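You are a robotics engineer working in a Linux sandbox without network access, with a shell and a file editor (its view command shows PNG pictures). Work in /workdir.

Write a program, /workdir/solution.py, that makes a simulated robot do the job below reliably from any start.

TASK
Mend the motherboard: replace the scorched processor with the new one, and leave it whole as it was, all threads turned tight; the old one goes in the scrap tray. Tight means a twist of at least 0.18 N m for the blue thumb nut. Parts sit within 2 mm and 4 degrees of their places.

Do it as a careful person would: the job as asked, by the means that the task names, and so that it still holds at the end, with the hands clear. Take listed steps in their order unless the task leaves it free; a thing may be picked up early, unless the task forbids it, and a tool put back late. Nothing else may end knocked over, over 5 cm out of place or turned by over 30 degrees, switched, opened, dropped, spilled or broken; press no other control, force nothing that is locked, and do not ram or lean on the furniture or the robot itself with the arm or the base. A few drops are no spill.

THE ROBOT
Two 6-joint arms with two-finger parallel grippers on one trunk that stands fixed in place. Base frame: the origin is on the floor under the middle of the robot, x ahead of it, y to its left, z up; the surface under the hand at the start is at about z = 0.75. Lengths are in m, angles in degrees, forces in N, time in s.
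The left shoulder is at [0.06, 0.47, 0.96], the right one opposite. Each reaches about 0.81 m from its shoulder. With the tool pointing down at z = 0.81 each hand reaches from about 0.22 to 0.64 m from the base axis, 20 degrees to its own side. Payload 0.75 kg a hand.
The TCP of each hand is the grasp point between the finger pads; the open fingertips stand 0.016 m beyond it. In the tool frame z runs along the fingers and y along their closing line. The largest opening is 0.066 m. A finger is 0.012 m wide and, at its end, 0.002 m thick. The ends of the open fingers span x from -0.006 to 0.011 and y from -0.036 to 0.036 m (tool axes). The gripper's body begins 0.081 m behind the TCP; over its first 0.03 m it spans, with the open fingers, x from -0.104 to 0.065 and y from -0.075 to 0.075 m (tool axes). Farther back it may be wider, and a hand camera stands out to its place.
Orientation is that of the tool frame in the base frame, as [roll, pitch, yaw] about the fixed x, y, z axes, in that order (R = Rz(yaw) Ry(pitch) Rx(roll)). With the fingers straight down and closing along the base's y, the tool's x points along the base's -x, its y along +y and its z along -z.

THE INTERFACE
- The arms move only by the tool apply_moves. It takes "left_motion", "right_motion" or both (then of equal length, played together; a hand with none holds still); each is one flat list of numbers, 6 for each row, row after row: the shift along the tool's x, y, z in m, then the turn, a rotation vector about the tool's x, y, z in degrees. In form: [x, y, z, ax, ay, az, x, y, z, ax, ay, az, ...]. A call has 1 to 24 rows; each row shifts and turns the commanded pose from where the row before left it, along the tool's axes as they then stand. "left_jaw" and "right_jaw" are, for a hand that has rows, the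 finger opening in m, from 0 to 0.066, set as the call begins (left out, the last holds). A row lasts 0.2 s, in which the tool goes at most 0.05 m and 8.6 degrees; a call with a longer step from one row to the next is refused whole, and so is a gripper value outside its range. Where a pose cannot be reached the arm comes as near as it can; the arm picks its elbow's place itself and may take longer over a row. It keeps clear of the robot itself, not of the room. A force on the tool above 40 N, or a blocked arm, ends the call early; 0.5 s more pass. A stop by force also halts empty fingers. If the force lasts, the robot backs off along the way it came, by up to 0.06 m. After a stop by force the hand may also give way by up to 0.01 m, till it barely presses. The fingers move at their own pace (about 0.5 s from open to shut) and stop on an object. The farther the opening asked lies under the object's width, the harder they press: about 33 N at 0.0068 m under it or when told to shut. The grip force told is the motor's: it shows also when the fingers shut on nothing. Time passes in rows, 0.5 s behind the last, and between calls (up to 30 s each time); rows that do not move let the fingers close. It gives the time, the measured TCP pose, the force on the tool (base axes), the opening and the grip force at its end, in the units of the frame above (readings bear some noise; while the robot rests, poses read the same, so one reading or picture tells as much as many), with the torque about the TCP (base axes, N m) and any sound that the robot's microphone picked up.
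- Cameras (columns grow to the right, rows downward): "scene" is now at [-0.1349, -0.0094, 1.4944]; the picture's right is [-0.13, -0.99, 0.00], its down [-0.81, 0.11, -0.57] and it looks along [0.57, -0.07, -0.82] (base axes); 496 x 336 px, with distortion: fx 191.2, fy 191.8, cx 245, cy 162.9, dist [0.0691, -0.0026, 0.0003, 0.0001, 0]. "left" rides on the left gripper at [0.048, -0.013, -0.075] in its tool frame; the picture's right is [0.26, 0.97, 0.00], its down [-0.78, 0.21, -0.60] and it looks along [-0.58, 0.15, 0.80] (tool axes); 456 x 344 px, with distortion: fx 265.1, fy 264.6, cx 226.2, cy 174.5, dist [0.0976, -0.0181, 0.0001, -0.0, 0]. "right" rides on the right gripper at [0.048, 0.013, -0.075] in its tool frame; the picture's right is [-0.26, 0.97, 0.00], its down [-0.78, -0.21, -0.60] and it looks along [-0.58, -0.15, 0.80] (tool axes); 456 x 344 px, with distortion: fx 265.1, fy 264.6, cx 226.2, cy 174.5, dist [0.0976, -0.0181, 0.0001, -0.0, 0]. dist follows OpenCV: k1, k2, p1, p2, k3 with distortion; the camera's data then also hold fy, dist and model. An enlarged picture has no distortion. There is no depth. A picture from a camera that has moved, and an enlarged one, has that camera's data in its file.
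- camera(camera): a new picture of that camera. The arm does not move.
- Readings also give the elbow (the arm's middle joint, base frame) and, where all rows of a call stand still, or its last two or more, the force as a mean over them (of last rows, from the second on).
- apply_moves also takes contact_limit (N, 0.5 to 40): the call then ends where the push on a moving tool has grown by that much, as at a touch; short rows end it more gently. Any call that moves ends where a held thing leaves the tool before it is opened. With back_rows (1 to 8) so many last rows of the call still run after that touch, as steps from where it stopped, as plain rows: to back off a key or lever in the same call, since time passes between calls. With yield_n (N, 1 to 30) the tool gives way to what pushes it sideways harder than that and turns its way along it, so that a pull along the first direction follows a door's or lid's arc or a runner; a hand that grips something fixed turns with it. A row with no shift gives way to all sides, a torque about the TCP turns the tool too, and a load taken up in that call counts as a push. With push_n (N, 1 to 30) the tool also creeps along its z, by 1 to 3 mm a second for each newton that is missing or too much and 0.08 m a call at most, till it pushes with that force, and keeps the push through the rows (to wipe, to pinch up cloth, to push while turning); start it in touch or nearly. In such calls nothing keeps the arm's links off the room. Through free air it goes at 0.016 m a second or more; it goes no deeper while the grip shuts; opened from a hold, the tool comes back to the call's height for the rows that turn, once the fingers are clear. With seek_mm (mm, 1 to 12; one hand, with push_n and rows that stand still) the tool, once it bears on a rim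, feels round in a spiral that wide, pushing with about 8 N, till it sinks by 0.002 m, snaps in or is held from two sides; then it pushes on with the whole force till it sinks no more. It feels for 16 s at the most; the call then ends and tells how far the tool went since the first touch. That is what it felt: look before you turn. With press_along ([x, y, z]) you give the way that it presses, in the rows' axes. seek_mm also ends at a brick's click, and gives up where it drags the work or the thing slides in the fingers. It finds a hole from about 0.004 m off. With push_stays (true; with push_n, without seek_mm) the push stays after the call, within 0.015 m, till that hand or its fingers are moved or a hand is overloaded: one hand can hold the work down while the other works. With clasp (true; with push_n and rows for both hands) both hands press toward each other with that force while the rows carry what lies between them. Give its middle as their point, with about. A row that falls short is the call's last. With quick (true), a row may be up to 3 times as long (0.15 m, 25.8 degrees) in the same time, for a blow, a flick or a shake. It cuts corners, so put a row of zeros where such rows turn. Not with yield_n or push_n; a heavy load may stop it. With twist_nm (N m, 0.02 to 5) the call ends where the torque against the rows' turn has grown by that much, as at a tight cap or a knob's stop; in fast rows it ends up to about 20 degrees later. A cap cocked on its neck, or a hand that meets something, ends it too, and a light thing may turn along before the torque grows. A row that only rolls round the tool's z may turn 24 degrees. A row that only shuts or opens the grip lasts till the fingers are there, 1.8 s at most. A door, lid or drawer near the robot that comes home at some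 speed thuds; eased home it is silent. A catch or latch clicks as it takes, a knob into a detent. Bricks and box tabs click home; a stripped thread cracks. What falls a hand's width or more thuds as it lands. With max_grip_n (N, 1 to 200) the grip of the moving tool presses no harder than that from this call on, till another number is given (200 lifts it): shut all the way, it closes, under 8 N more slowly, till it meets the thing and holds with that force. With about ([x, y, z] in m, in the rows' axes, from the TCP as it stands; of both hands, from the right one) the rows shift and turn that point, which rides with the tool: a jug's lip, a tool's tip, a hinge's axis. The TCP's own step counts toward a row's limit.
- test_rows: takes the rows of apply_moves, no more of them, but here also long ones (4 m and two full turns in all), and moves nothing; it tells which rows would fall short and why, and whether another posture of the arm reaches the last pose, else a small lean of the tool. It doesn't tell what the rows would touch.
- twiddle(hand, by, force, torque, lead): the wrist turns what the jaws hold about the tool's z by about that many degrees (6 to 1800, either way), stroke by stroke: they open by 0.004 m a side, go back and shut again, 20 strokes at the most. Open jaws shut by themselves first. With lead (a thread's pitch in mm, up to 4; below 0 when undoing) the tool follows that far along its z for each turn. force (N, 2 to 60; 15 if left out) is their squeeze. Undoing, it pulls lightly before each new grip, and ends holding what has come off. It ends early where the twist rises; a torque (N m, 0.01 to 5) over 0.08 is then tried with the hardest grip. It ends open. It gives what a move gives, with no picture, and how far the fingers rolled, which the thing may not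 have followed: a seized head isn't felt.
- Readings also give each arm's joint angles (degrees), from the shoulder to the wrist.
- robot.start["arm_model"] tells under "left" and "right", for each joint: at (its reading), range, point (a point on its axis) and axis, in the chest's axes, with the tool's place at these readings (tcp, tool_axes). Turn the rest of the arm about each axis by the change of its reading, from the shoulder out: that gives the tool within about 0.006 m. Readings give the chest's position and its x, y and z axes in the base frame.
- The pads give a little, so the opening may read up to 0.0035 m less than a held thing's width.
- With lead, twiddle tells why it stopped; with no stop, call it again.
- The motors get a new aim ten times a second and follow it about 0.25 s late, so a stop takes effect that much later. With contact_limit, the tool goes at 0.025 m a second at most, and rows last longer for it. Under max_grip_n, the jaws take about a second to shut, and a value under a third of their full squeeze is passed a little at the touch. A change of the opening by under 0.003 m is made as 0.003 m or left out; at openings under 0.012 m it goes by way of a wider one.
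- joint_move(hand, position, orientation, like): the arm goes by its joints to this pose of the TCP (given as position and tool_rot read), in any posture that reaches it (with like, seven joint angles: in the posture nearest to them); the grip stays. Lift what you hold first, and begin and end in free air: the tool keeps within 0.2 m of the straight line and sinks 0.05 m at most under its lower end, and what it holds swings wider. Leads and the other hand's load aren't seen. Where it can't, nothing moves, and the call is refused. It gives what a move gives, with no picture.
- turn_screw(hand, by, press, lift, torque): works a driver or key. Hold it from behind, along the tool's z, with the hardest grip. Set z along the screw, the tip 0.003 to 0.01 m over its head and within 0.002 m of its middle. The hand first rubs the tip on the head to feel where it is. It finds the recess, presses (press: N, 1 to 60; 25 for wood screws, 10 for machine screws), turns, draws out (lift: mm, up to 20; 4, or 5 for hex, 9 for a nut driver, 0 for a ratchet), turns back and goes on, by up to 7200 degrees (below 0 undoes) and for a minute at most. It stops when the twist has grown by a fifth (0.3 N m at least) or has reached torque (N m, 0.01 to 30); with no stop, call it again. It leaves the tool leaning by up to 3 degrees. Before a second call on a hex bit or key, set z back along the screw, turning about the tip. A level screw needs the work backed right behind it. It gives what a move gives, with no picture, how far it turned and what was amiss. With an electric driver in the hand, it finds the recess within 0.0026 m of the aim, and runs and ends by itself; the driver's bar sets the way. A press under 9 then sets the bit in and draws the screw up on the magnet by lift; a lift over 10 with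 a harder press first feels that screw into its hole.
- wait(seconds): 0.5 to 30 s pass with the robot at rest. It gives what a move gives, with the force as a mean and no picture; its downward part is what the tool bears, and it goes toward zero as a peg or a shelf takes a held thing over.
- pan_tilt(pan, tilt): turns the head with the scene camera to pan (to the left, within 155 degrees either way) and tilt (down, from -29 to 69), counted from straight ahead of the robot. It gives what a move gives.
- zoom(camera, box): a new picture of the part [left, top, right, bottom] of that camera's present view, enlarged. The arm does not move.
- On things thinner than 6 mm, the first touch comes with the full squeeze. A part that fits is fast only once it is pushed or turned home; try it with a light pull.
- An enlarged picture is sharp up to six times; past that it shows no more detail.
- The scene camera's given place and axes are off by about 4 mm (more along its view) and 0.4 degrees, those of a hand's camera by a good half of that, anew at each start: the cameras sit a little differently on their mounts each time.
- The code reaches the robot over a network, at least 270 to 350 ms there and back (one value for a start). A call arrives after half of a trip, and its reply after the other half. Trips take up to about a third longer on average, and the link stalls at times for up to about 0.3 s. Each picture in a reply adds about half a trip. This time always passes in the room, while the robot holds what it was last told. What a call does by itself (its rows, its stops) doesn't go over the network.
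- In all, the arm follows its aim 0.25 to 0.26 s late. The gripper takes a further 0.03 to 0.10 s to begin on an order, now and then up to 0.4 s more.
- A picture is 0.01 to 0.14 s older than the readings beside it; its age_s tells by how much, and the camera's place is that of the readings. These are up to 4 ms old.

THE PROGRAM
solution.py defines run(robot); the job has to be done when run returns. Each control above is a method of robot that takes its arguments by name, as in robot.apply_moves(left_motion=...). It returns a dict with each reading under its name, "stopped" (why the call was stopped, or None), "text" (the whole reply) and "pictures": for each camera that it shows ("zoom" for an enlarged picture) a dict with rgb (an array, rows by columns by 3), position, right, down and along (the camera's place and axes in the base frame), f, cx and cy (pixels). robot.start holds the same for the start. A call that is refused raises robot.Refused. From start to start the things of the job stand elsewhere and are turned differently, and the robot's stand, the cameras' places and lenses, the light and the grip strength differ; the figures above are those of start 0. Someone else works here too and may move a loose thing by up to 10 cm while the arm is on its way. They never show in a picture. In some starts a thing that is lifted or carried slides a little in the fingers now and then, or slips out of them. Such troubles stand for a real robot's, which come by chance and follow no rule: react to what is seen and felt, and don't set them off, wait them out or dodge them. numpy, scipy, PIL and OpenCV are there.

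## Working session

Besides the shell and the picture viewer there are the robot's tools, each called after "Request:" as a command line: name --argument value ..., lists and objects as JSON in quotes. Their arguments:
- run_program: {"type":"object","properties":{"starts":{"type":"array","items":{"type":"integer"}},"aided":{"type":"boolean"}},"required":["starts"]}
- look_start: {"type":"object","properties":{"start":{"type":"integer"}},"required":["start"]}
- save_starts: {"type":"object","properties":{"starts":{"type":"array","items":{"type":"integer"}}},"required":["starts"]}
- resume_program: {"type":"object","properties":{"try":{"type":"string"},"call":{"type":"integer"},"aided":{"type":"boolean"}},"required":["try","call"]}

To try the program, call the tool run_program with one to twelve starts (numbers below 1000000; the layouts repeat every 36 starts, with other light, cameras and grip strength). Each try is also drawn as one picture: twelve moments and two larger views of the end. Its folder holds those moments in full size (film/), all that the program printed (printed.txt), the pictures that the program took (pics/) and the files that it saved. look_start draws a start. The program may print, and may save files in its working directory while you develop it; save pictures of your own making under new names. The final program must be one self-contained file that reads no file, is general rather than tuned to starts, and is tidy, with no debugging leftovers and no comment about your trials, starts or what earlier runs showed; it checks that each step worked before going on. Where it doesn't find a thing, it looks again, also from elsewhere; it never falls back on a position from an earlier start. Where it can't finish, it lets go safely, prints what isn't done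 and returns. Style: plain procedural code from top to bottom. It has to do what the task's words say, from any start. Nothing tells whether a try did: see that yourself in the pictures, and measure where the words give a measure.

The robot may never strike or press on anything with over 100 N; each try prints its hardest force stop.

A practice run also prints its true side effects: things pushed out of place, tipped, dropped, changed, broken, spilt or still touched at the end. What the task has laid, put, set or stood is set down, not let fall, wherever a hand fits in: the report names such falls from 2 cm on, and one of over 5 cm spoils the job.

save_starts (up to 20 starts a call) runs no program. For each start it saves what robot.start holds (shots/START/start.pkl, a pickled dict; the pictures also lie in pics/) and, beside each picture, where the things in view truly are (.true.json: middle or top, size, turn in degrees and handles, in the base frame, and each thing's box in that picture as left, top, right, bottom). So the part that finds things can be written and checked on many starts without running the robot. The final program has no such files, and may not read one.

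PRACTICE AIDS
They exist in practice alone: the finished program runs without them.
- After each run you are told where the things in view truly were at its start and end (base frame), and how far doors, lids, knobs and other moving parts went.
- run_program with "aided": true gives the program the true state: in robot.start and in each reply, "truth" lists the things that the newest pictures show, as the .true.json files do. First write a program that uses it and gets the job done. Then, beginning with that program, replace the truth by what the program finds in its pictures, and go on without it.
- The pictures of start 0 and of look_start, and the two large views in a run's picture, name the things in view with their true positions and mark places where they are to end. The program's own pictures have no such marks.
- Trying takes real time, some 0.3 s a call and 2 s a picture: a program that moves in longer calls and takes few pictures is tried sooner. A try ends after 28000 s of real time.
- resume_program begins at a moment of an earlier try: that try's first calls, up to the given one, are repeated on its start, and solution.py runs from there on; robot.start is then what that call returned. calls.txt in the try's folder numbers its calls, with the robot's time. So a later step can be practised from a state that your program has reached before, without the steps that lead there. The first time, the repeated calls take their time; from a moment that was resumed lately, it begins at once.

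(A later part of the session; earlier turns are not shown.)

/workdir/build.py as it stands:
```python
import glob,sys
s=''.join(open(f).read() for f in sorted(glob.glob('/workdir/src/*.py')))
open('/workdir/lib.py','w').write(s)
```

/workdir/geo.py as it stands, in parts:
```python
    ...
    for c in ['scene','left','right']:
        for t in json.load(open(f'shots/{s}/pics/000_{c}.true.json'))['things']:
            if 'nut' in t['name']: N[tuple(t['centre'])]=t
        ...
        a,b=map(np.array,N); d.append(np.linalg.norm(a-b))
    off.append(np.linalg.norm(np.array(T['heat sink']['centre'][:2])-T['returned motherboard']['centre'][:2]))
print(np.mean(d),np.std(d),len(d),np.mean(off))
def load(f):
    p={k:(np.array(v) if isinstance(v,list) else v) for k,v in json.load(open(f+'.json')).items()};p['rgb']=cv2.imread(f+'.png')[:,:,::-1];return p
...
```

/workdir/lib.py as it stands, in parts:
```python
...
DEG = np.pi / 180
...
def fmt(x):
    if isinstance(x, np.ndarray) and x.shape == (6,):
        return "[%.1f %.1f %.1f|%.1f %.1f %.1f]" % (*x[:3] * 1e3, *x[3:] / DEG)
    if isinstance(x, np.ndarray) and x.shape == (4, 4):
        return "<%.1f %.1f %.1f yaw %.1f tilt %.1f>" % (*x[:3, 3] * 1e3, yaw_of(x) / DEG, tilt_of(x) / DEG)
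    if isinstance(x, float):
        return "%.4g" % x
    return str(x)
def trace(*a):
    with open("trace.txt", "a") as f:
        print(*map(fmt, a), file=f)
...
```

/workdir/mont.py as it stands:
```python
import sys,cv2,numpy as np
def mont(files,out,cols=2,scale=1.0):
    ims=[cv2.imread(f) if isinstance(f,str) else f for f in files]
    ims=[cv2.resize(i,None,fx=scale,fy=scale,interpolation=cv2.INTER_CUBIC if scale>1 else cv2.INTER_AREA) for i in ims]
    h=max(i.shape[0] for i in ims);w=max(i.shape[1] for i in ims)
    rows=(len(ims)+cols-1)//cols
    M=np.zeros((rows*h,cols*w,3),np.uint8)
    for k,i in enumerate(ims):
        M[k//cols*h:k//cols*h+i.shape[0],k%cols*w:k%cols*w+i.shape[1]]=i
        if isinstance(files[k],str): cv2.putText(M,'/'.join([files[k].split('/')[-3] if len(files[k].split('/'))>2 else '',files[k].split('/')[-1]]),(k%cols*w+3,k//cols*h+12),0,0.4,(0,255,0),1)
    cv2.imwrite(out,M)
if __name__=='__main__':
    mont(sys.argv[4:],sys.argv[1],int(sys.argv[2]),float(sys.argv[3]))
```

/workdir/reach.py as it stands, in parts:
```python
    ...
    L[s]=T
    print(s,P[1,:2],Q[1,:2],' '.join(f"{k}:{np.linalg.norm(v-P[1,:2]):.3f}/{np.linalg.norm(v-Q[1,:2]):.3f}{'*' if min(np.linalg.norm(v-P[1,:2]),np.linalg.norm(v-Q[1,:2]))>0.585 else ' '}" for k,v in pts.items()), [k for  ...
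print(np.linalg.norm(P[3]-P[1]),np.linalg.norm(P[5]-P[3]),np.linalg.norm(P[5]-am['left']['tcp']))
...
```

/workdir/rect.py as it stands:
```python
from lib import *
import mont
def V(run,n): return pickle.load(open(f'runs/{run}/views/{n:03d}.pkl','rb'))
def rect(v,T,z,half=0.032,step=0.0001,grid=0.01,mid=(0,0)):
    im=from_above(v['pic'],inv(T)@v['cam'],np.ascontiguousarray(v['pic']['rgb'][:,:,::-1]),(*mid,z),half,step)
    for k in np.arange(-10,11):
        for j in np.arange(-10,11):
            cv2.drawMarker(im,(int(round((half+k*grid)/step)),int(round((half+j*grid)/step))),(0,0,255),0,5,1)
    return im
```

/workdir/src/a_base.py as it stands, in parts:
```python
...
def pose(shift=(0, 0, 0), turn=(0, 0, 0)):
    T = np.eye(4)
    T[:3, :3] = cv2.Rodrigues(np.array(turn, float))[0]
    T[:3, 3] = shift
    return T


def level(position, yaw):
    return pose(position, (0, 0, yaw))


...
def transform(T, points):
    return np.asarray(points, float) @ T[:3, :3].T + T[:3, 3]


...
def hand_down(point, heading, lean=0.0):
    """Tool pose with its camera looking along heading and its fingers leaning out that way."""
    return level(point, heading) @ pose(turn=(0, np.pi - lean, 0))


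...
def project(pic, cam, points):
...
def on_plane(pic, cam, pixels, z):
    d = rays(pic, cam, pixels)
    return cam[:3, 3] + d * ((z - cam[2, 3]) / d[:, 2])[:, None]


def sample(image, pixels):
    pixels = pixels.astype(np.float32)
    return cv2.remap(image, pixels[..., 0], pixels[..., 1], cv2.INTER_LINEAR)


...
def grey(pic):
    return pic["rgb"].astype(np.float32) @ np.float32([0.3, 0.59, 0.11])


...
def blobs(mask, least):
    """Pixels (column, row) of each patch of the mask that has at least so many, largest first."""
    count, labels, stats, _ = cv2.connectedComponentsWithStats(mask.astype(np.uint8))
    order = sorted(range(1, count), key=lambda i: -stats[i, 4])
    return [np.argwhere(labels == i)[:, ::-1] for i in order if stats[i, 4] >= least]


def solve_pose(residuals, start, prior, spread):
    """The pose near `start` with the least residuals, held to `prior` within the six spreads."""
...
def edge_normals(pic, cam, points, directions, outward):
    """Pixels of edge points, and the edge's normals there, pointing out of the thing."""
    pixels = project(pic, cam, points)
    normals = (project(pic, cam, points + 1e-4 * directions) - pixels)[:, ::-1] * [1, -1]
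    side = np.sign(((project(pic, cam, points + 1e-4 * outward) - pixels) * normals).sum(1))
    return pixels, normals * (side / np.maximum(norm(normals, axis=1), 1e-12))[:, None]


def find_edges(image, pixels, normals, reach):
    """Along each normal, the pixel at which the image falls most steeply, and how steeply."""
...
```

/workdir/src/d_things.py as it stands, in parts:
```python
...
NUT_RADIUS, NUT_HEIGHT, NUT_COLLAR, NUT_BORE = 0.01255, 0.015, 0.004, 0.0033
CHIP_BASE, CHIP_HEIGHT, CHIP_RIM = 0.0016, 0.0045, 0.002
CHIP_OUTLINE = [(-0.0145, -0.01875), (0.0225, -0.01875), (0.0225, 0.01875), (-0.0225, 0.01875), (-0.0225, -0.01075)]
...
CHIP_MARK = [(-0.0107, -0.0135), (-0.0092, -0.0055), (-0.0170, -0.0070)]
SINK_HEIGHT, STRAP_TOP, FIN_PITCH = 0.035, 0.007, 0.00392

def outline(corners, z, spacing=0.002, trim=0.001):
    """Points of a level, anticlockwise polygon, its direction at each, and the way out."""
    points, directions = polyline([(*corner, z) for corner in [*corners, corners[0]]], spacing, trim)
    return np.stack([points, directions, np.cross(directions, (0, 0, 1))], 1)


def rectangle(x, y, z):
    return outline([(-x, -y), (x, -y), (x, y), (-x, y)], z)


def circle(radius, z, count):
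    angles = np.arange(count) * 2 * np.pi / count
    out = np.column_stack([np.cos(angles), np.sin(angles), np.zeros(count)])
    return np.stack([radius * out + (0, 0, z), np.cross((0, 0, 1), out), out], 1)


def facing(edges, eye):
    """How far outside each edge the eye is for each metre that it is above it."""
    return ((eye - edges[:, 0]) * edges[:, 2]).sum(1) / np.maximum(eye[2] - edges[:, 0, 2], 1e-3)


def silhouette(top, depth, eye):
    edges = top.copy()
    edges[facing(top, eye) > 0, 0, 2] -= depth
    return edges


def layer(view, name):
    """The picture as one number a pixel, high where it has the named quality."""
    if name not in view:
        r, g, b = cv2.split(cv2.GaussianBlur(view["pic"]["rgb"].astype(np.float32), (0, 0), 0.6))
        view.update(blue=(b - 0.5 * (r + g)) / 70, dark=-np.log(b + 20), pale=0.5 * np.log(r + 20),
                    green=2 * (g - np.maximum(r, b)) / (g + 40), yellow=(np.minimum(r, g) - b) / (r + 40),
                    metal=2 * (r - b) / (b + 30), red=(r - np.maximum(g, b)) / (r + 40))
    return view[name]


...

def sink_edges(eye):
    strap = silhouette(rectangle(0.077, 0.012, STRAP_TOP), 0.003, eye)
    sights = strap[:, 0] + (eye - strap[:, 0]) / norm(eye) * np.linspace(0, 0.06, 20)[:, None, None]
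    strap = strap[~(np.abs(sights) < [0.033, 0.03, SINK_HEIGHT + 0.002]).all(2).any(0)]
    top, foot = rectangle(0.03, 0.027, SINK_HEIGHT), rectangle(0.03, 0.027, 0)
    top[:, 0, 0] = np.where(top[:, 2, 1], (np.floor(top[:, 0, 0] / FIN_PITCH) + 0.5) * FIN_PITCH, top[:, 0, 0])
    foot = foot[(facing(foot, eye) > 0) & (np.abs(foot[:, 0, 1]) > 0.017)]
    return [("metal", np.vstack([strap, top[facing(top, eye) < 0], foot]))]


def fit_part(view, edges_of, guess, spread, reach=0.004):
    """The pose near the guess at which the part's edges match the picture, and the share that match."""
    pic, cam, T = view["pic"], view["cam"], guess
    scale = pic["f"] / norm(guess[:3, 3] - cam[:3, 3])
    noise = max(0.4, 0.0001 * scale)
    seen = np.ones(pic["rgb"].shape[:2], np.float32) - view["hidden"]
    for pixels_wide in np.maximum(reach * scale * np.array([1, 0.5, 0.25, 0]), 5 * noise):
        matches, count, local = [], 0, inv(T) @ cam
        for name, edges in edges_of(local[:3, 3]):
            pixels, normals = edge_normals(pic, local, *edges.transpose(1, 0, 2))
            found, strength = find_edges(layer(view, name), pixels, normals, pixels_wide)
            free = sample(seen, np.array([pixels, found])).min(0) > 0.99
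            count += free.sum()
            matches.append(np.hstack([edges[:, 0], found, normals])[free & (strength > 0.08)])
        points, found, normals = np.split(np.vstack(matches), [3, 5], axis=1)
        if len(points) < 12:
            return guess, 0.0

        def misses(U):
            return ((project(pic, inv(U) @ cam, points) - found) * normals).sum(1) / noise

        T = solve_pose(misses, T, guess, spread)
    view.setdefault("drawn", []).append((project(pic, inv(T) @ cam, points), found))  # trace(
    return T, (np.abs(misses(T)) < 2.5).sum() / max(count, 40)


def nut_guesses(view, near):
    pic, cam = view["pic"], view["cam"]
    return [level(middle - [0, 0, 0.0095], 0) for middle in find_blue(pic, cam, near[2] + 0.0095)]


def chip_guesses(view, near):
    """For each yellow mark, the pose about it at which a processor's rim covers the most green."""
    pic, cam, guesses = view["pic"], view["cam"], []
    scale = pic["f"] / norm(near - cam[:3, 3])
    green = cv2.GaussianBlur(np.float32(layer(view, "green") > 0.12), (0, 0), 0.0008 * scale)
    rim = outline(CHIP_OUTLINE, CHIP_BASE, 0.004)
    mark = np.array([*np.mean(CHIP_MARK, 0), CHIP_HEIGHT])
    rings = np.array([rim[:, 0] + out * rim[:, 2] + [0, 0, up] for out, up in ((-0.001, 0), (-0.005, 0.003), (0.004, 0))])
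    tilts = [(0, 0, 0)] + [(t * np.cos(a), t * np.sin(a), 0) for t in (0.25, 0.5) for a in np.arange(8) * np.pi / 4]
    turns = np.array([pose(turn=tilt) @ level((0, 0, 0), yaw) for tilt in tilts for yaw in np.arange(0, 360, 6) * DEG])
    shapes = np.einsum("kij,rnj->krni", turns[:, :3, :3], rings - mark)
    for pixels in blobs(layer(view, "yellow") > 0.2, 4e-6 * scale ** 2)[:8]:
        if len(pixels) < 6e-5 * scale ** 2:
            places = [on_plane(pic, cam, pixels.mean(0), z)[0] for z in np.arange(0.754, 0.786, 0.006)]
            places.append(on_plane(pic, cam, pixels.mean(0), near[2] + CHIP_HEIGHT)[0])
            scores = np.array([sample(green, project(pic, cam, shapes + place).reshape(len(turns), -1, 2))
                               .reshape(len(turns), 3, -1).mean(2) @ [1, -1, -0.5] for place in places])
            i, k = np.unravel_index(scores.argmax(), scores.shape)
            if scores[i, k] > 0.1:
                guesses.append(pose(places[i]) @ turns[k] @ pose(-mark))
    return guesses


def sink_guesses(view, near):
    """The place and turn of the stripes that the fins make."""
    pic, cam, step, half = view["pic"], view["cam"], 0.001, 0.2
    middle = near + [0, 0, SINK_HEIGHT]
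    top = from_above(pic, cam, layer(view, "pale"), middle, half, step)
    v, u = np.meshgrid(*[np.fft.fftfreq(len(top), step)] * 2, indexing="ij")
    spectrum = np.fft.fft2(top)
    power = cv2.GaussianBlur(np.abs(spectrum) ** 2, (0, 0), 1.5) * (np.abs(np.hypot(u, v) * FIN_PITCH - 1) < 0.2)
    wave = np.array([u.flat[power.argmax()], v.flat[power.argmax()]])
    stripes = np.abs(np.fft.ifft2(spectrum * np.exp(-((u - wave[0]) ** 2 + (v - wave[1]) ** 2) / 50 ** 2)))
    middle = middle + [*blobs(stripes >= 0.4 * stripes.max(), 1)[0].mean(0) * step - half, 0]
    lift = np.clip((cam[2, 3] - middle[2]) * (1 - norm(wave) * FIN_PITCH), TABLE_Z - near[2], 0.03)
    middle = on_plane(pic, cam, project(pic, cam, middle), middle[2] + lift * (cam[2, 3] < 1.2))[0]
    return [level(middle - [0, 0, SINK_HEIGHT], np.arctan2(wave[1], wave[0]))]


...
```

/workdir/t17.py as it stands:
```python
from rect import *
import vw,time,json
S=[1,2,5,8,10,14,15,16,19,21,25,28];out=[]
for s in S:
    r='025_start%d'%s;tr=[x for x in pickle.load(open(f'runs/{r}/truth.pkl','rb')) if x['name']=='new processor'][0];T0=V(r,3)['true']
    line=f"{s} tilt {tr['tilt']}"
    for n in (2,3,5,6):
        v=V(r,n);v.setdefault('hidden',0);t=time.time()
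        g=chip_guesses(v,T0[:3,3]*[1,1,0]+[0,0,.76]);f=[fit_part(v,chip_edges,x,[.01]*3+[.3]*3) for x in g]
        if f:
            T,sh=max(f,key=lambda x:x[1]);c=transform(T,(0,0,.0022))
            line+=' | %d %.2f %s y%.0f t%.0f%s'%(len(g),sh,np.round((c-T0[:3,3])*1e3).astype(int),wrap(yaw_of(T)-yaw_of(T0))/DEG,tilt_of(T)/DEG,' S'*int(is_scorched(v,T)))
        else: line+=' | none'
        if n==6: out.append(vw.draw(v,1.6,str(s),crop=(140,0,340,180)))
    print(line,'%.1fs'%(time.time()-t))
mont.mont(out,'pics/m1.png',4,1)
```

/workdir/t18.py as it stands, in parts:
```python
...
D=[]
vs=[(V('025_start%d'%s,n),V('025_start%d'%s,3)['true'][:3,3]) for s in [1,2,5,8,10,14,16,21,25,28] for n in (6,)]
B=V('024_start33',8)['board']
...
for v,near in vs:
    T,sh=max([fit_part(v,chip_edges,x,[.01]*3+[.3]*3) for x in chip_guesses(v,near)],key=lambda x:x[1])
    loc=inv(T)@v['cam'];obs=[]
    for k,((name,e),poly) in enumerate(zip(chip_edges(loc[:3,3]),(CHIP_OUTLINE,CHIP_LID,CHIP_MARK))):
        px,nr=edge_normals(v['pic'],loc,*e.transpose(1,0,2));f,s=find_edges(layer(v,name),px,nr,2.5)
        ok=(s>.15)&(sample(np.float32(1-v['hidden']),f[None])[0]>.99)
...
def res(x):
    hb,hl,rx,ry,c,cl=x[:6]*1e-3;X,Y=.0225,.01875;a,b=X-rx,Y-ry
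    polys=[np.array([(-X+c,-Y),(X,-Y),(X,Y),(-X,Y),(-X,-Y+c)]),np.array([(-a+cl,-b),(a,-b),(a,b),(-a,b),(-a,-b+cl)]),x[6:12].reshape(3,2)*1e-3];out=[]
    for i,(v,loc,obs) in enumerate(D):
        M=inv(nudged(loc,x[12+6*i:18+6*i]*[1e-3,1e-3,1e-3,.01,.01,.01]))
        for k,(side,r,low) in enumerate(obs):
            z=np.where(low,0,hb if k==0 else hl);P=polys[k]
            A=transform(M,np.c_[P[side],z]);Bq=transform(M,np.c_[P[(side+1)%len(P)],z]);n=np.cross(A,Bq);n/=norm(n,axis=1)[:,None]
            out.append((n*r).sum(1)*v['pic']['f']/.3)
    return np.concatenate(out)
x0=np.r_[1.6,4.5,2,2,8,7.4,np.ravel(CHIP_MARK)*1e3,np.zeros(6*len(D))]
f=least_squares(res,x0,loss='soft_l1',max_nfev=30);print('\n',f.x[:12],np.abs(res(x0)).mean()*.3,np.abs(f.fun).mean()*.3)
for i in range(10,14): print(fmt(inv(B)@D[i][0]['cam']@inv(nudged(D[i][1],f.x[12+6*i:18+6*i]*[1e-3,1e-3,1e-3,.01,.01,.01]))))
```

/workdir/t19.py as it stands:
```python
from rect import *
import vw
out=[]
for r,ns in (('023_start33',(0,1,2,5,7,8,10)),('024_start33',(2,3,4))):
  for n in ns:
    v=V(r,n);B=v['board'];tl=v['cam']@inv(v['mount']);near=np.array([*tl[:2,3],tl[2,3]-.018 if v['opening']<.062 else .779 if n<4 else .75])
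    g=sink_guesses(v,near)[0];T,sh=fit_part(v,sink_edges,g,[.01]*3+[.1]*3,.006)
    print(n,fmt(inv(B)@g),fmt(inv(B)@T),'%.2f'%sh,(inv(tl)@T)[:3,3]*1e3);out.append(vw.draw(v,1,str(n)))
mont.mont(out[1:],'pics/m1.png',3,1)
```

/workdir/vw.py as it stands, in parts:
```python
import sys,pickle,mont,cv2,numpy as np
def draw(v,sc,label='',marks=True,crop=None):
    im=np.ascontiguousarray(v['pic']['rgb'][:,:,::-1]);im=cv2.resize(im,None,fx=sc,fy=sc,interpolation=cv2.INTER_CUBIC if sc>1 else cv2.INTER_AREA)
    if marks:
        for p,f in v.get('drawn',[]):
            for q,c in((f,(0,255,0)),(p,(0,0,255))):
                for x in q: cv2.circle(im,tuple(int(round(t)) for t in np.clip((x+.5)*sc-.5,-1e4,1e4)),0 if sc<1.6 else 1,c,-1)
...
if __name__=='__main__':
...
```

View /workdir/pics/m1.png

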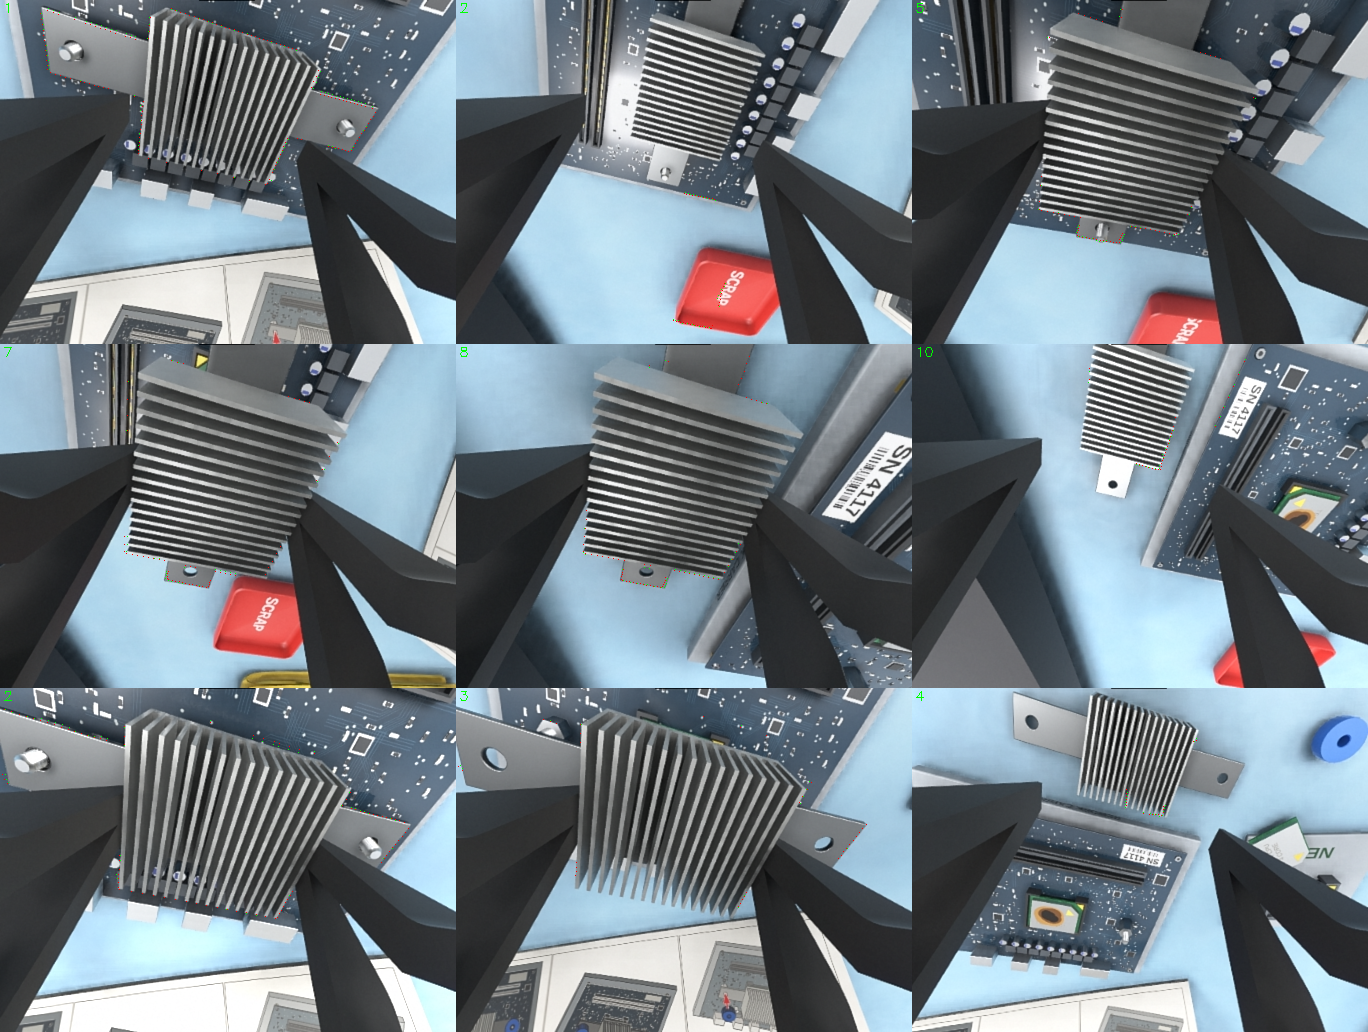

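```bash
cd /workdir; python3 - <<'E'
from rect import *
v=V('024_start33',26);im=v['pic']['rgb']
print(im[28:62,220].T)
v=V('024_start33',3);im=v['pic']['rgb']
print(im[150,388:404].T)
B=v['board']
g=lambda im:np.uint8(255*(im/255.)**0.7)
mont.mont([g(rect(V('023_start33',1),B,.814,.035,.000125)),g(rect(V('023_start33',3),B,.814,.035,.000125)),g(rect(V('023_start33',1),B,.786,.035,.000125,mid=(-.05,0)))[130:430],g(rect(V('023_start33',1),B,.786,.035,.000125,mid=(.05,0)))[130:430]],'pics/m1.png',2,1)
E
```

```text
[[127 125 124 126 125 125 125 120 115 109 103 100  74  71  71  66  63  60  55  50  48  44  39  36  37  53  53  67 195 241 231 229 230 232]
 [133 130 129 130 130 130 130 124 120 113 108 108  87  92  98  95  91  88  83  79  78  75  70  65  66  82  78  84 203 244 232 231 232 233]
 [137 135 134 134 134 134 134 129 124 117 112 109  83  81  82  76  73  71  67  62  61  57  52  48  49  66  65  75 200 244 233 232 233 235]]
[[120 120 119 119 119 121 120 119 120 117 114 132 163 167 164 163]
 [124 123 123 123 123 125 123 122 123 123 125 150 189 199 198 199]
 [127 127 126 126 126 127 126 125 127 129 133 161 204 218 219 220]]
```

View /workdir/pics/m1.png

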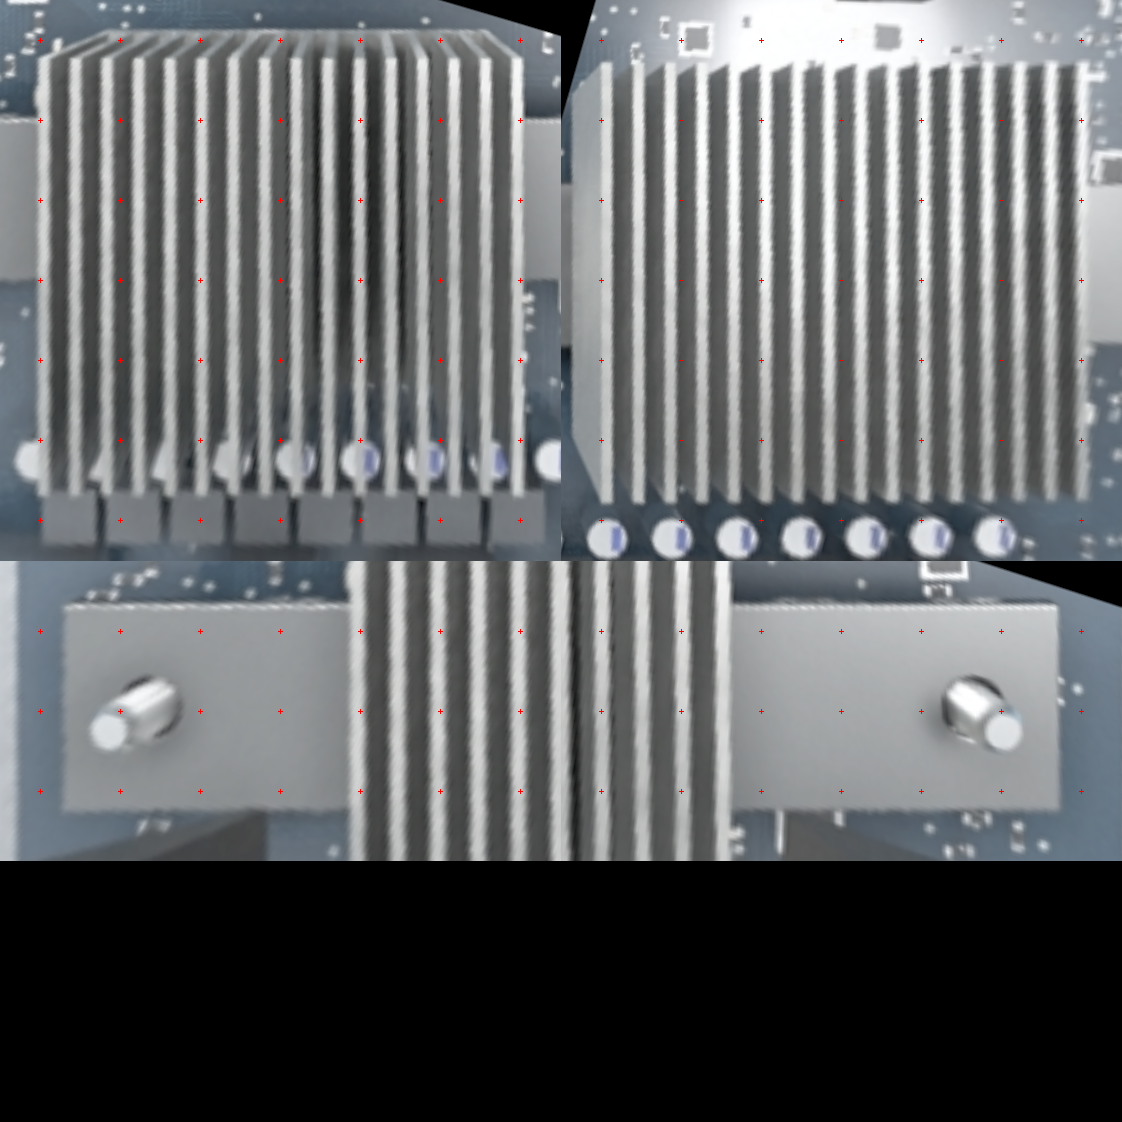

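```bash
cd /workdir; python3 - <<'E'
s=open('src/d_things.py').read()
a=s.index('def sink_edges');b=s.index('def nut_guesses')
s=s[:a]+'''def sink_edges(eye):
    strap = silhouette(rectangle(0.077, 0.013, STRAP_TOP), 0.003, eye)
    sights = strap[:, 0] + (eye - strap[:, 0]) / norm(eye) * np.linspace(0, 0.06, 20)[:, None, None]
    strap = strap[~(np.abs(sights) < [0.033, 0.03, SINK_HEIGHT + 0.002]).all(2).any(0)]
    fin = outline([(-0.0007, -0.027), (0.0007, -0.027), (0.0007, 0.027), (-0.0007, 0.027)], SINK_HEIGHT, 0.012, 0.0007)
    fins = np.vstack([fin + np.outer([1, 0, 0], [(k - 7.5) * FIN_PITCH, 0, 0]) for k in range(16)])
    rim = np.abs(fins[:, 0, :2] * fins[:, 2, :2]).max(1) > np.where(fins[:, 2, 0], 0.0295, 0)
    far = rim & (facing(fins, eye) < 0)
    return [("metal", np.vstack([strap, fins[far]])), ("fins", fins[~rim & (np.abs(fins[:, 0, 1]) < 0.025)])]


def match_edges(view, name, pixels, normals, reach):
    """The edges of one layer near the pixels; colour is blurred, so they snap to edges of brightness."""
    found, strength = find_edges(layer(view, name), pixels, normals, reach)
    (down, fall), (up, climb) = (find_edges(layer(view, "grey"), found, s * normals, 1.5) for s in (1, -1))
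    sharp = np.where((fall > climb)[:, None], down, up)
    return np.where((np.maximum(fall, climb) > 12)[:, None], sharp, found), strength > 0.07


def fit_part(view, edges_of, guess, spread, reach=0.004):
    """The pose near the guess at which the part's edges match the picture, and the share that match."""
    pic, cam, T = view["pic"], view["cam"], guess
    scale = pic["f"] / norm(guess[:3, 3] - cam[:3, 3])
    noise = max(0.4, 0.0001 * scale)
    seen = np.ones(pic["rgb"].shape[:2], np.float32) - view["hidden"]
    for share in (1, 0.5, 0.25, 0, 0):
        matches, count, local = [], 0, inv(T) @ cam
        for name, edges in edges_of(local[:3, 3]):
            if len(edges) and (name != "fins" or share < 0.5):
                pixels, normals = edge_normals(pic, local, *edges.transpose(1, 0, 2))
                found, clear = match_edges(view, name, pixels, normals, max(share * reach * scale, 5 * noise))
                free = sample(seen, np.array([pixels, found])).min(0) > 0.99
                count += free.sum()
                matches.append(np.hstack([edges[:, 0], found, normals])[free & clear])
        points, found, normals = np.split(np.vstack(matches), [3, 5], axis=1)
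        if len(points) < 12:
            return guess, 0.0

        def misses(U):
            return ((project(pic, inv(U) @ cam, points) - found) * normals).sum(1) / noise

        T = solve_pose(misses, T, guess, spread)
    view.setdefault("drawn", []).append((project(pic, inv(T) @ cam, points), found))  # trace(
    return T, (np.abs(misses(T)) < 2.5).sum() / max(count, 40)


'''+s[b:]
s=s.replace('''        view.update(blue=(b - 0.5 * (r + g)) / 70, dark=-np.log(b + 20), pale=0.5 * np.log(r + 20),
''','''        view.update(grey=grey(view["pic"]), fins=np.log(g + 20), dark=-np.log(b + 20), pale=0.5 * np.log(r + 20),
                    blue=(b - 0.5 * (r + g)) / 70,
''')
s=s.replace('''    v, u = np.meshgrid(*[np.fft.fftfreq(len(top), step)] * 2, indexing="ij")
    spectrum = np.fft.fft2(top)
''','''    top = np.clip(top - cv2.GaussianBlur(top, (0, 0), 1.5), -0.08, 0.08)
    dy, dx = np.gradient(top)
    grain = np.hypot(*[cv2.GaussianBlur(m, (0, 0), 18) for m in (dx * dx - dy * dy, 2 * dx * dy)])
    v, u = np.meshgrid(*[np.fft.fftfreq(len(top), step)] * 2, indexing="ij")
    spectrum = np.fft.fft2(top * cv2.circle(np.zeros_like(top), cv2.minMaxLoc(grain)[3], 50, 1, -1))
''')
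s=s.replace("0.035, 0.007, 0.00392","0.035, 0.007, 0.00391")
open('src/d_things.py','w').write(s)
s=open('t18.py').read()
s=s.replace("f,s=find_edges(layer(v,name),px,nr,2.5)","f,s=match_edges(v,name,px,nr,3)").replace("(s>.15)","s").replace("for n in (6,)]","for n in (6,)]+[(dict(V('025_start%d'%s,3),hidden=np.zeros((331,496))),V('025_start%d'%s,3)['true'][:3,3]) for s in [5,14,21,25]]").replace("range(10,14)","range(14,18)")
open('t18.py','w').write(s)
E
python3 build.py; python3 t18.py; python3 t19.py
```

```text
0.94 False 0.76 False 0.63 False 0.93 False 0.78 False 0.80 False 0.76 False 0.84 False 0.75 False 0.81 False 0.71 False 0.63 False 0.42 False 0.67 False 0.79 True 0.72 True 0.70 True 0.70 True 0.81 False 0.34 False 
 [  1.05   4.68   2.41   1.54   6.84   7.57 -10.57 -13.97  -9.09  -5.77 -17.25  -7.13] 0.5938239249951315 0.29704420470855797
<-0.3 -0.3 774.8 yaw -0.3 tilt 2.1>
<-0.2 -0.3 774.3 yaw -0.1 tilt 1.2>
<-0.1 -0.2 774.1 yaw -0.1 tilt 0.8>
<-0.1 -0.2 774.1 yaw -0.1 tilt 0.6>
0 <0.2 -1.5 781.0 yaw 179.7 tilt 0.0> <0.1 0.0 779.6 yaw -179.9 tilt 0.9> 0.77 [-4.37 -4.9  94.51]
1 <-0.0 -2.3 780.3 yaw 179.7 tilt 0.0> <0.0 -0.3 779.3 yaw 179.7 tilt 0.3> 0.77 [ 0.34 -0.34 45.68]
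2 <0.7 0.5 781.3 yaw -179.8 tilt 0.0> <-0.9 -0.1 781.3 yaw -179.8 tilt 0.8> 0.72 [-3.75  9.02 78.61]
5 <-0.4 -0.2 780.2 yaw -179.9 tilt 0.0> <-0.8 -0.1 780.7 yaw -179.9 tilt 0.8> 0.80 [ 0.49 -0.07 15.68]
7 <0.9 1.2 850.7 yaw 179.9 tilt 0.0> <-0.2 1.3 851.7 yaw -179.9 tilt 1.5> 0.83 [ 1.52 -0.45 14.46]
8 <-45.9 -148.8 753.8 yaw 0.4 tilt 0.0> <-45.2 -149.0 753.3 yaw 0.1 tilt 1.1> 0.96 [ 0.37 -0.12 15.8 ]
10 <-44.7 -148.0 752.7 yaw -179.8 tilt 0.0> <-43.4 -148.7 751.5 yaw -179.9 tilt 3.4> 0.79 [ -0.34  -2.39 110.42]
2 <-0.7 -0.4 779.2 yaw -179.8 tilt 0.0> <-0.5 0.1 779.1 yaw 179.7 tilt 1.2> 0.87 [-0.69  0.12 16.97]
3 <-2.3 -7.0 831.9 yaw -179.9 tilt 0.0> <-1.4 -1.7 830.9 yaw -179.7 tilt 4.4> 0.81 [-1.38  0.14 17.2 ]
4 <-33.6 -152.6 751.2 yaw -179.6 tilt 0.0> <-34.1 -150.8 749.2 yaw -179.4 tilt 0.9> 0.88 [ -3.95  -0.25 109.58]
```

```bash
cd /workdir; sed -i 's/X,Y=.0225,.01875;/X,Y=.0225,x[-1]*1e-3;/; s/np.zeros(6\*len(D))\]/np.zeros(6*len(D)),18.75]/; s/f.x\[:12\],/f.x[:12],f.x[-1],/' t18.py; python3 - <<'E'
s=open('src/d_things.py').read()
a=s.index('CHIP_BASE, ');b=s.index('SINK_HEIGHT, ')
s=s[:a]+'''CHIP_BASE, CHIP_HEIGHT, CHIP_RIM = 0.0012, 0.0046, 0.002
CHIP_OUTLINE = [(-0.0155, -0.01875), (0.0225, -0.01875), (0.0225, 0.01875), (-0.0225, 0.01875), (-0.0225, -0.01175)]
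CHIP_LID = [(-0.0125, -0.0172), (0.0201, -0.0172), (0.0201, 0.0172), (-0.0201, 0.0172), (-0.0201, -0.0096)]
CHIP_MARK = [(-0.0106, -0.014), (-0.0091, -0.0058), (-0.01725, -0.0071)]
'''+s[b:]
open('src/d_things.py','w').write(s)
E
python3 build.py; python3 t18.py; python3 - <<'E'
from rect import *
import vw
v=V('024_start33',26);near=np.array([.366,.32,.757]);print([fit_part(v,chip_edges,x,[.01]*3+[.3]*3)[1] for x in chip_guesses(v,near)])
w=V('024_start33',3);tl=w['cam']@inv(w['mount']);T,s=fit_part(w,sink_edges,tl@inv(hand_down((0,0,.017),np.pi/2)),[.01]*3+[.1]*3);print(fmt(T),s)
mont.mont([vw.draw(v,2.5,'',crop=(110,15,310,225)),vw.draw(w,2.1,'',crop=(0,0,420,250))],'pics/m1.png',2,1)
E
```

```text
0.96 False 0.98 False 0.73 False 0.98 False 0.77 False 0.95 False 0.77 False 0.98 False 0.89 False 0.94 False 0.85 False 0.80 False 0.84 False 0.78 False 0.93 True 0.93 True 0.92 True 0.88 True 0.86 False 0.44 False 
 [  1.19   4.76   2.38   1.53   6.79   7.58 -10.57 -14.03  -9.11  -5.79 -17.25  -7.11] 18.775384890292486 0.7792793521199489 0.30253048755131196
<-0.2 -0.3 774.5 yaw -0.3 tilt 2.2>
<-0.1 -0.3 774.2 yaw -0.2 tilt 1.2>
<-0.0 -0.2 774.0 yaw -0.2 tilt 0.8>
<-0.0 -0.2 773.9 yaw -0.1 tilt 0.7>
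[np.float64(0.4391891891891892)]
<414.0 124.1 830.9 yaw -107.8 tilt 4.4> 0.8088235294117647
```

View /workdir/pics/m1.png

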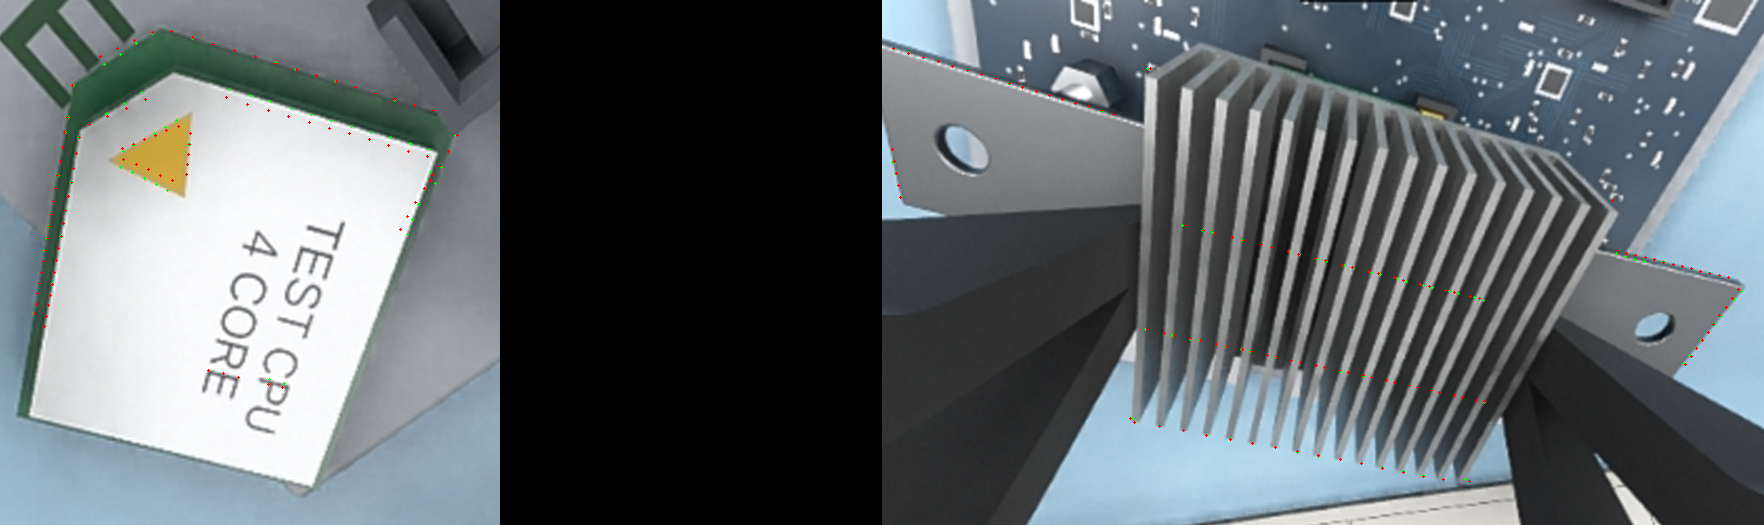

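```bash
cd /workdir; python3 - <<'E'
s=open('src/d_things.py').read()
a=s.index('def chip_guesses');b=s.index('def sink_guesses')
s=s[:a]+'''def chip_guesses(view, near):
    """Poses about the yellow marks at which a processor's rim covers much green, the likeliest first."""
    pic, cam, guesses = view["pic"], view["cam"], []
    scale = pic["f"] / norm(near - cam[:3, 3])
    green = np.exp(-(cv2.distanceTransform(np.uint8(layer(view, "green") < 0.1), cv2.DIST_L2, 3) / scale / 0.0015) ** 2)
    rim = outline(CHIP_OUTLINE, CHIP_BASE, 0.004)
    mark = np.array([*np.mean(CHIP_MARK, 0), CHIP_HEIGHT])
    rings = [rim[:, 0] + out * rim[:, 2] + [0, 0, up] - mark for out, up in ((-0.001, 0), (-0.007, 0.003), (0.005, 0))]
    heights = [near[2] + CHIP_HEIGHT, *np.arange(0.754, 0.786, 0.006)][:9 if cam[2, 3] < 1.2 else 1]
    marks = [p.mean(0) for p in blobs(layer(view, "yellow") > 0.14, 2e-6 * scale ** 2) if len(p) < 6e-5 * scale ** 2]
    for tilt, count in ((0, 1), (0.25, 8), (0.5, 10)):
        turns = np.array([pose(turn=tilt * way[2]) @ level((0, 0, 0), yaw)
                          for way in circle(1, 0, count) for yaw in np.arange(0, 360, 6) * DEG])
        shapes = np.einsum("kij,nj->kni", turns[:, :3, :3], np.vstack(rings))
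        for pixel in marks[:6]:
            places = [on_plane(pic, cam, pixel, z)[0] for z in heights]
            scores = np.array([sample(green, project(pic, cam, shapes + place)).reshape(len(turns), 3, -1).mean(2)
                               for place in places]) @ [1, -1, -0.5] - 0.1 * tilt
            i, k = np.unravel_index(scores.argmax(), scores.shape)
            guesses.append((scores[i, k], pose(places[i]) @ turns[k] @ pose(-mark)))
    view["scores"] = sorted([g[0] for g in guesses])[::-1]  # trace(
    return [T for score, T in sorted(guesses, key=lambda guess: -guess[0]) if score > 0.2][:6]


'''+s[b:]
open('src/d_things.py','w').write(s)
s=open('t17.py').read()
s=s.replace("[.01]*3+[.3]*3) for","[.01,.01,.01 if n>4 else .002]+[.3]*3) for").replace("' | %d %.2f","' | %.2f %d %.2f").replace("%(len(g),","%(v['scores'][0],len(g),")
open('t17.py','w').write(s)
E
python3 build.py; python3 t18.py; python3 t17.py
```

```text
0.96 False 0.98 False 0.73 False 0.98 False 0.77 False 0.95 False 0.78 False 0.99 False 0.90 False 0.94 False 0.86 False 0.80 False 0.71 False 0.78 False 0.93 True 0.93 True 0.92 True 0.88 True 0.86 False 0.96 False 
 [  1.08   4.68   2.39   1.58   6.84   7.59 -10.56 -13.99  -9.1   -5.77 -17.22  -7.06] 18.77187813068487 0.7583913414879929 0.28987245756417995
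<-0.3 -0.3 774.8 yaw -0.3 tilt 2.0>
<-0.2 -0.3 774.4 yaw -0.2 tilt 1.0>
<-0.1 -0.2 774.2 yaw -0.1 tilt 0.7>
<-0.1 -0.2 774.1 yaw -0.1 tilt 0.5>
1 tilt 25 | 0.30 2 0.56 [ 0  3 -2] y-5 t23 | 0.35 2 0.40 [-2  2  0] y-1 t23 | 0.44 3 0.98 [0 3 0] y-1 t26 | 0.42 3 0.96 [0 3 0] y-2 t25 0.7s
2 tilt 15 | 0.39 3 0.71 [ 0  3 -1] y0 t15 | 0.43 3 0.53 [ 0  3 -1] y-1 t15 | 0.69 3 0.92 [0 4 2] y-1 t15 | 0.68 3 0.98 [0 5 2] y-0 t15 0.7s
5 tilt 24 | 0.60 4 0.88 [ 5  3 -5] y-2 t22 | 0.61 4 0.85 [-3  0  4] y-1 t23 | 0.59 3 0.90 [1 3 2] y-1 t23 | 0.59 3 0.73 [1 3 0] y-1 t24 0.6s
8 tilt 24 | 0.34 2 0.82 [ 2  4 -2] y-1 t25 | 0.33 2 0.56 [ 2  3 -1] y-0 t23 | 0.53 3 0.94 [-2  0  4] y-1 t24 | 0.41 3 0.98 [-3  0  2] y-1 t24 0.7s
10 tilt 26 | 0.29 3 0.43 [11 11 -6] y18 t23 | 0.33 3 0.33 [ 6  5 -4] y6 t23 | 0.46 3 0.84 [0 0 1] y2 t27 | 0.46 3 0.77 [0 0 2] y2 t27 0.6s
14 tilt 13 | 0.47 3 0.84 [-5  0  6] y0 t12 | 0.73 3 0.80 [-2  1  2] y-0 t14 | 0.39 3 0.93 [1 2 0] y-0 t16 | 0.41 3 0.95 [ 0  3 -1] y-0 t15 0.5s
15 tilt 23 | 0.51 3 0.75 [-1  0  2] y4 t25 | 0.54 2 0.72 [-5 -1  6] y2 t22 | 0.41 3 0.78 [2 1 0] y2 t22 | none 0.2s
16 tilt 27 | none | 0.24 3 0.34 [ 4  7 -6] y8 t28 | 0.44 3 0.88 [0 2 2] y3 t27 | 0.43 3 0.77 [0 2 2] y3 t27 0.5s
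19 tilt 30 | 0.20 1 0.52 [ 6  0 -2] y4 t29 | 0.20 1 0.37 [ 5  0 -1] y1 t28 | 0.41 3 0.60 [-3 -2  4] y4 t32 | 0.40 2 0.53 [-1 -4 -3] y3 t26 0.4s
21 tilt 6 | 0.50 3 0.88 [ 5  4 -4] y-0 t7 | 0.64 3 0.68 [ 2  2 -2] y-0 t9 | 0.56 3 0.99 [ 1 -1  0] y1 t9 | 0.60 3 0.98 [ 1 -1  0] y1 t7 0.5s
25 tilt 0 | 0.60 3 0.89 [-1  2 -1] y-0 t1 | 0.66 3 0.77 [-3  2  1] y-1 t1 | none | 0.62 3 0.90 [-1  3  0] y-1 t2 0.4s
28 tilt 24 | 0.26 2 0.75 [0 3 0] y-3 t24 | 0.38 2 0.71 [-2  1  3] y-3 t23 | 0.39 3 0.97 [-1  1  1] y-3 t24 | 0.32 3 0.94 [-2  1  1] y-3 t24 0.6s
```

```bash
cd /workdir; python3 - <<'E'
from rect import *
import json
out=[]
for s in range(36):
    th={}
    for c in ('scene','left'):
        d=json.load(open(f'shots/{s}/pics/000_{c}.true.json'))
        for t in (d if isinstance(d,list) else d['things']): th[t['name']]=t
    im=np.full((140,140,3),230,np.uint8)
    if 'new processor' in th and 'processor holder' in th:
        p,h=th['new processor'],th['processor holder'];P=inv(level(p['centre'],p['yaw']*DEG))
        for t,(x,y),c in((th['returned motherboard'],(.105,.095),(120,60,0)),(h,(.055,.055),(170,170,170)),(h,(.026,.022),(50,50,50)),(p,(.0225,.019),(0,160,0))):
            q=transform(P@level(t['centre'],t['yaw']*DEG),[(-x,-y,0),(x,-y,0),(x,y,0),(-x,y,0)])[:,:2]*1000+70
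            (cv2.polylines(im,[np.int32(q.round())],True,c,2) if t is p else cv2.fillConvexPoly(im,np.int32(q.round()),c))
        cv2.putText(im,'%d t%d z%d'%(s,p['tilt'],p['centre'][2]*1000-750),(2,12),0,.45,(0,0,255))
    out.append(im)
mont.mont(out,'pics/m1.png',9,1)
E
```

```text
(no output)
```

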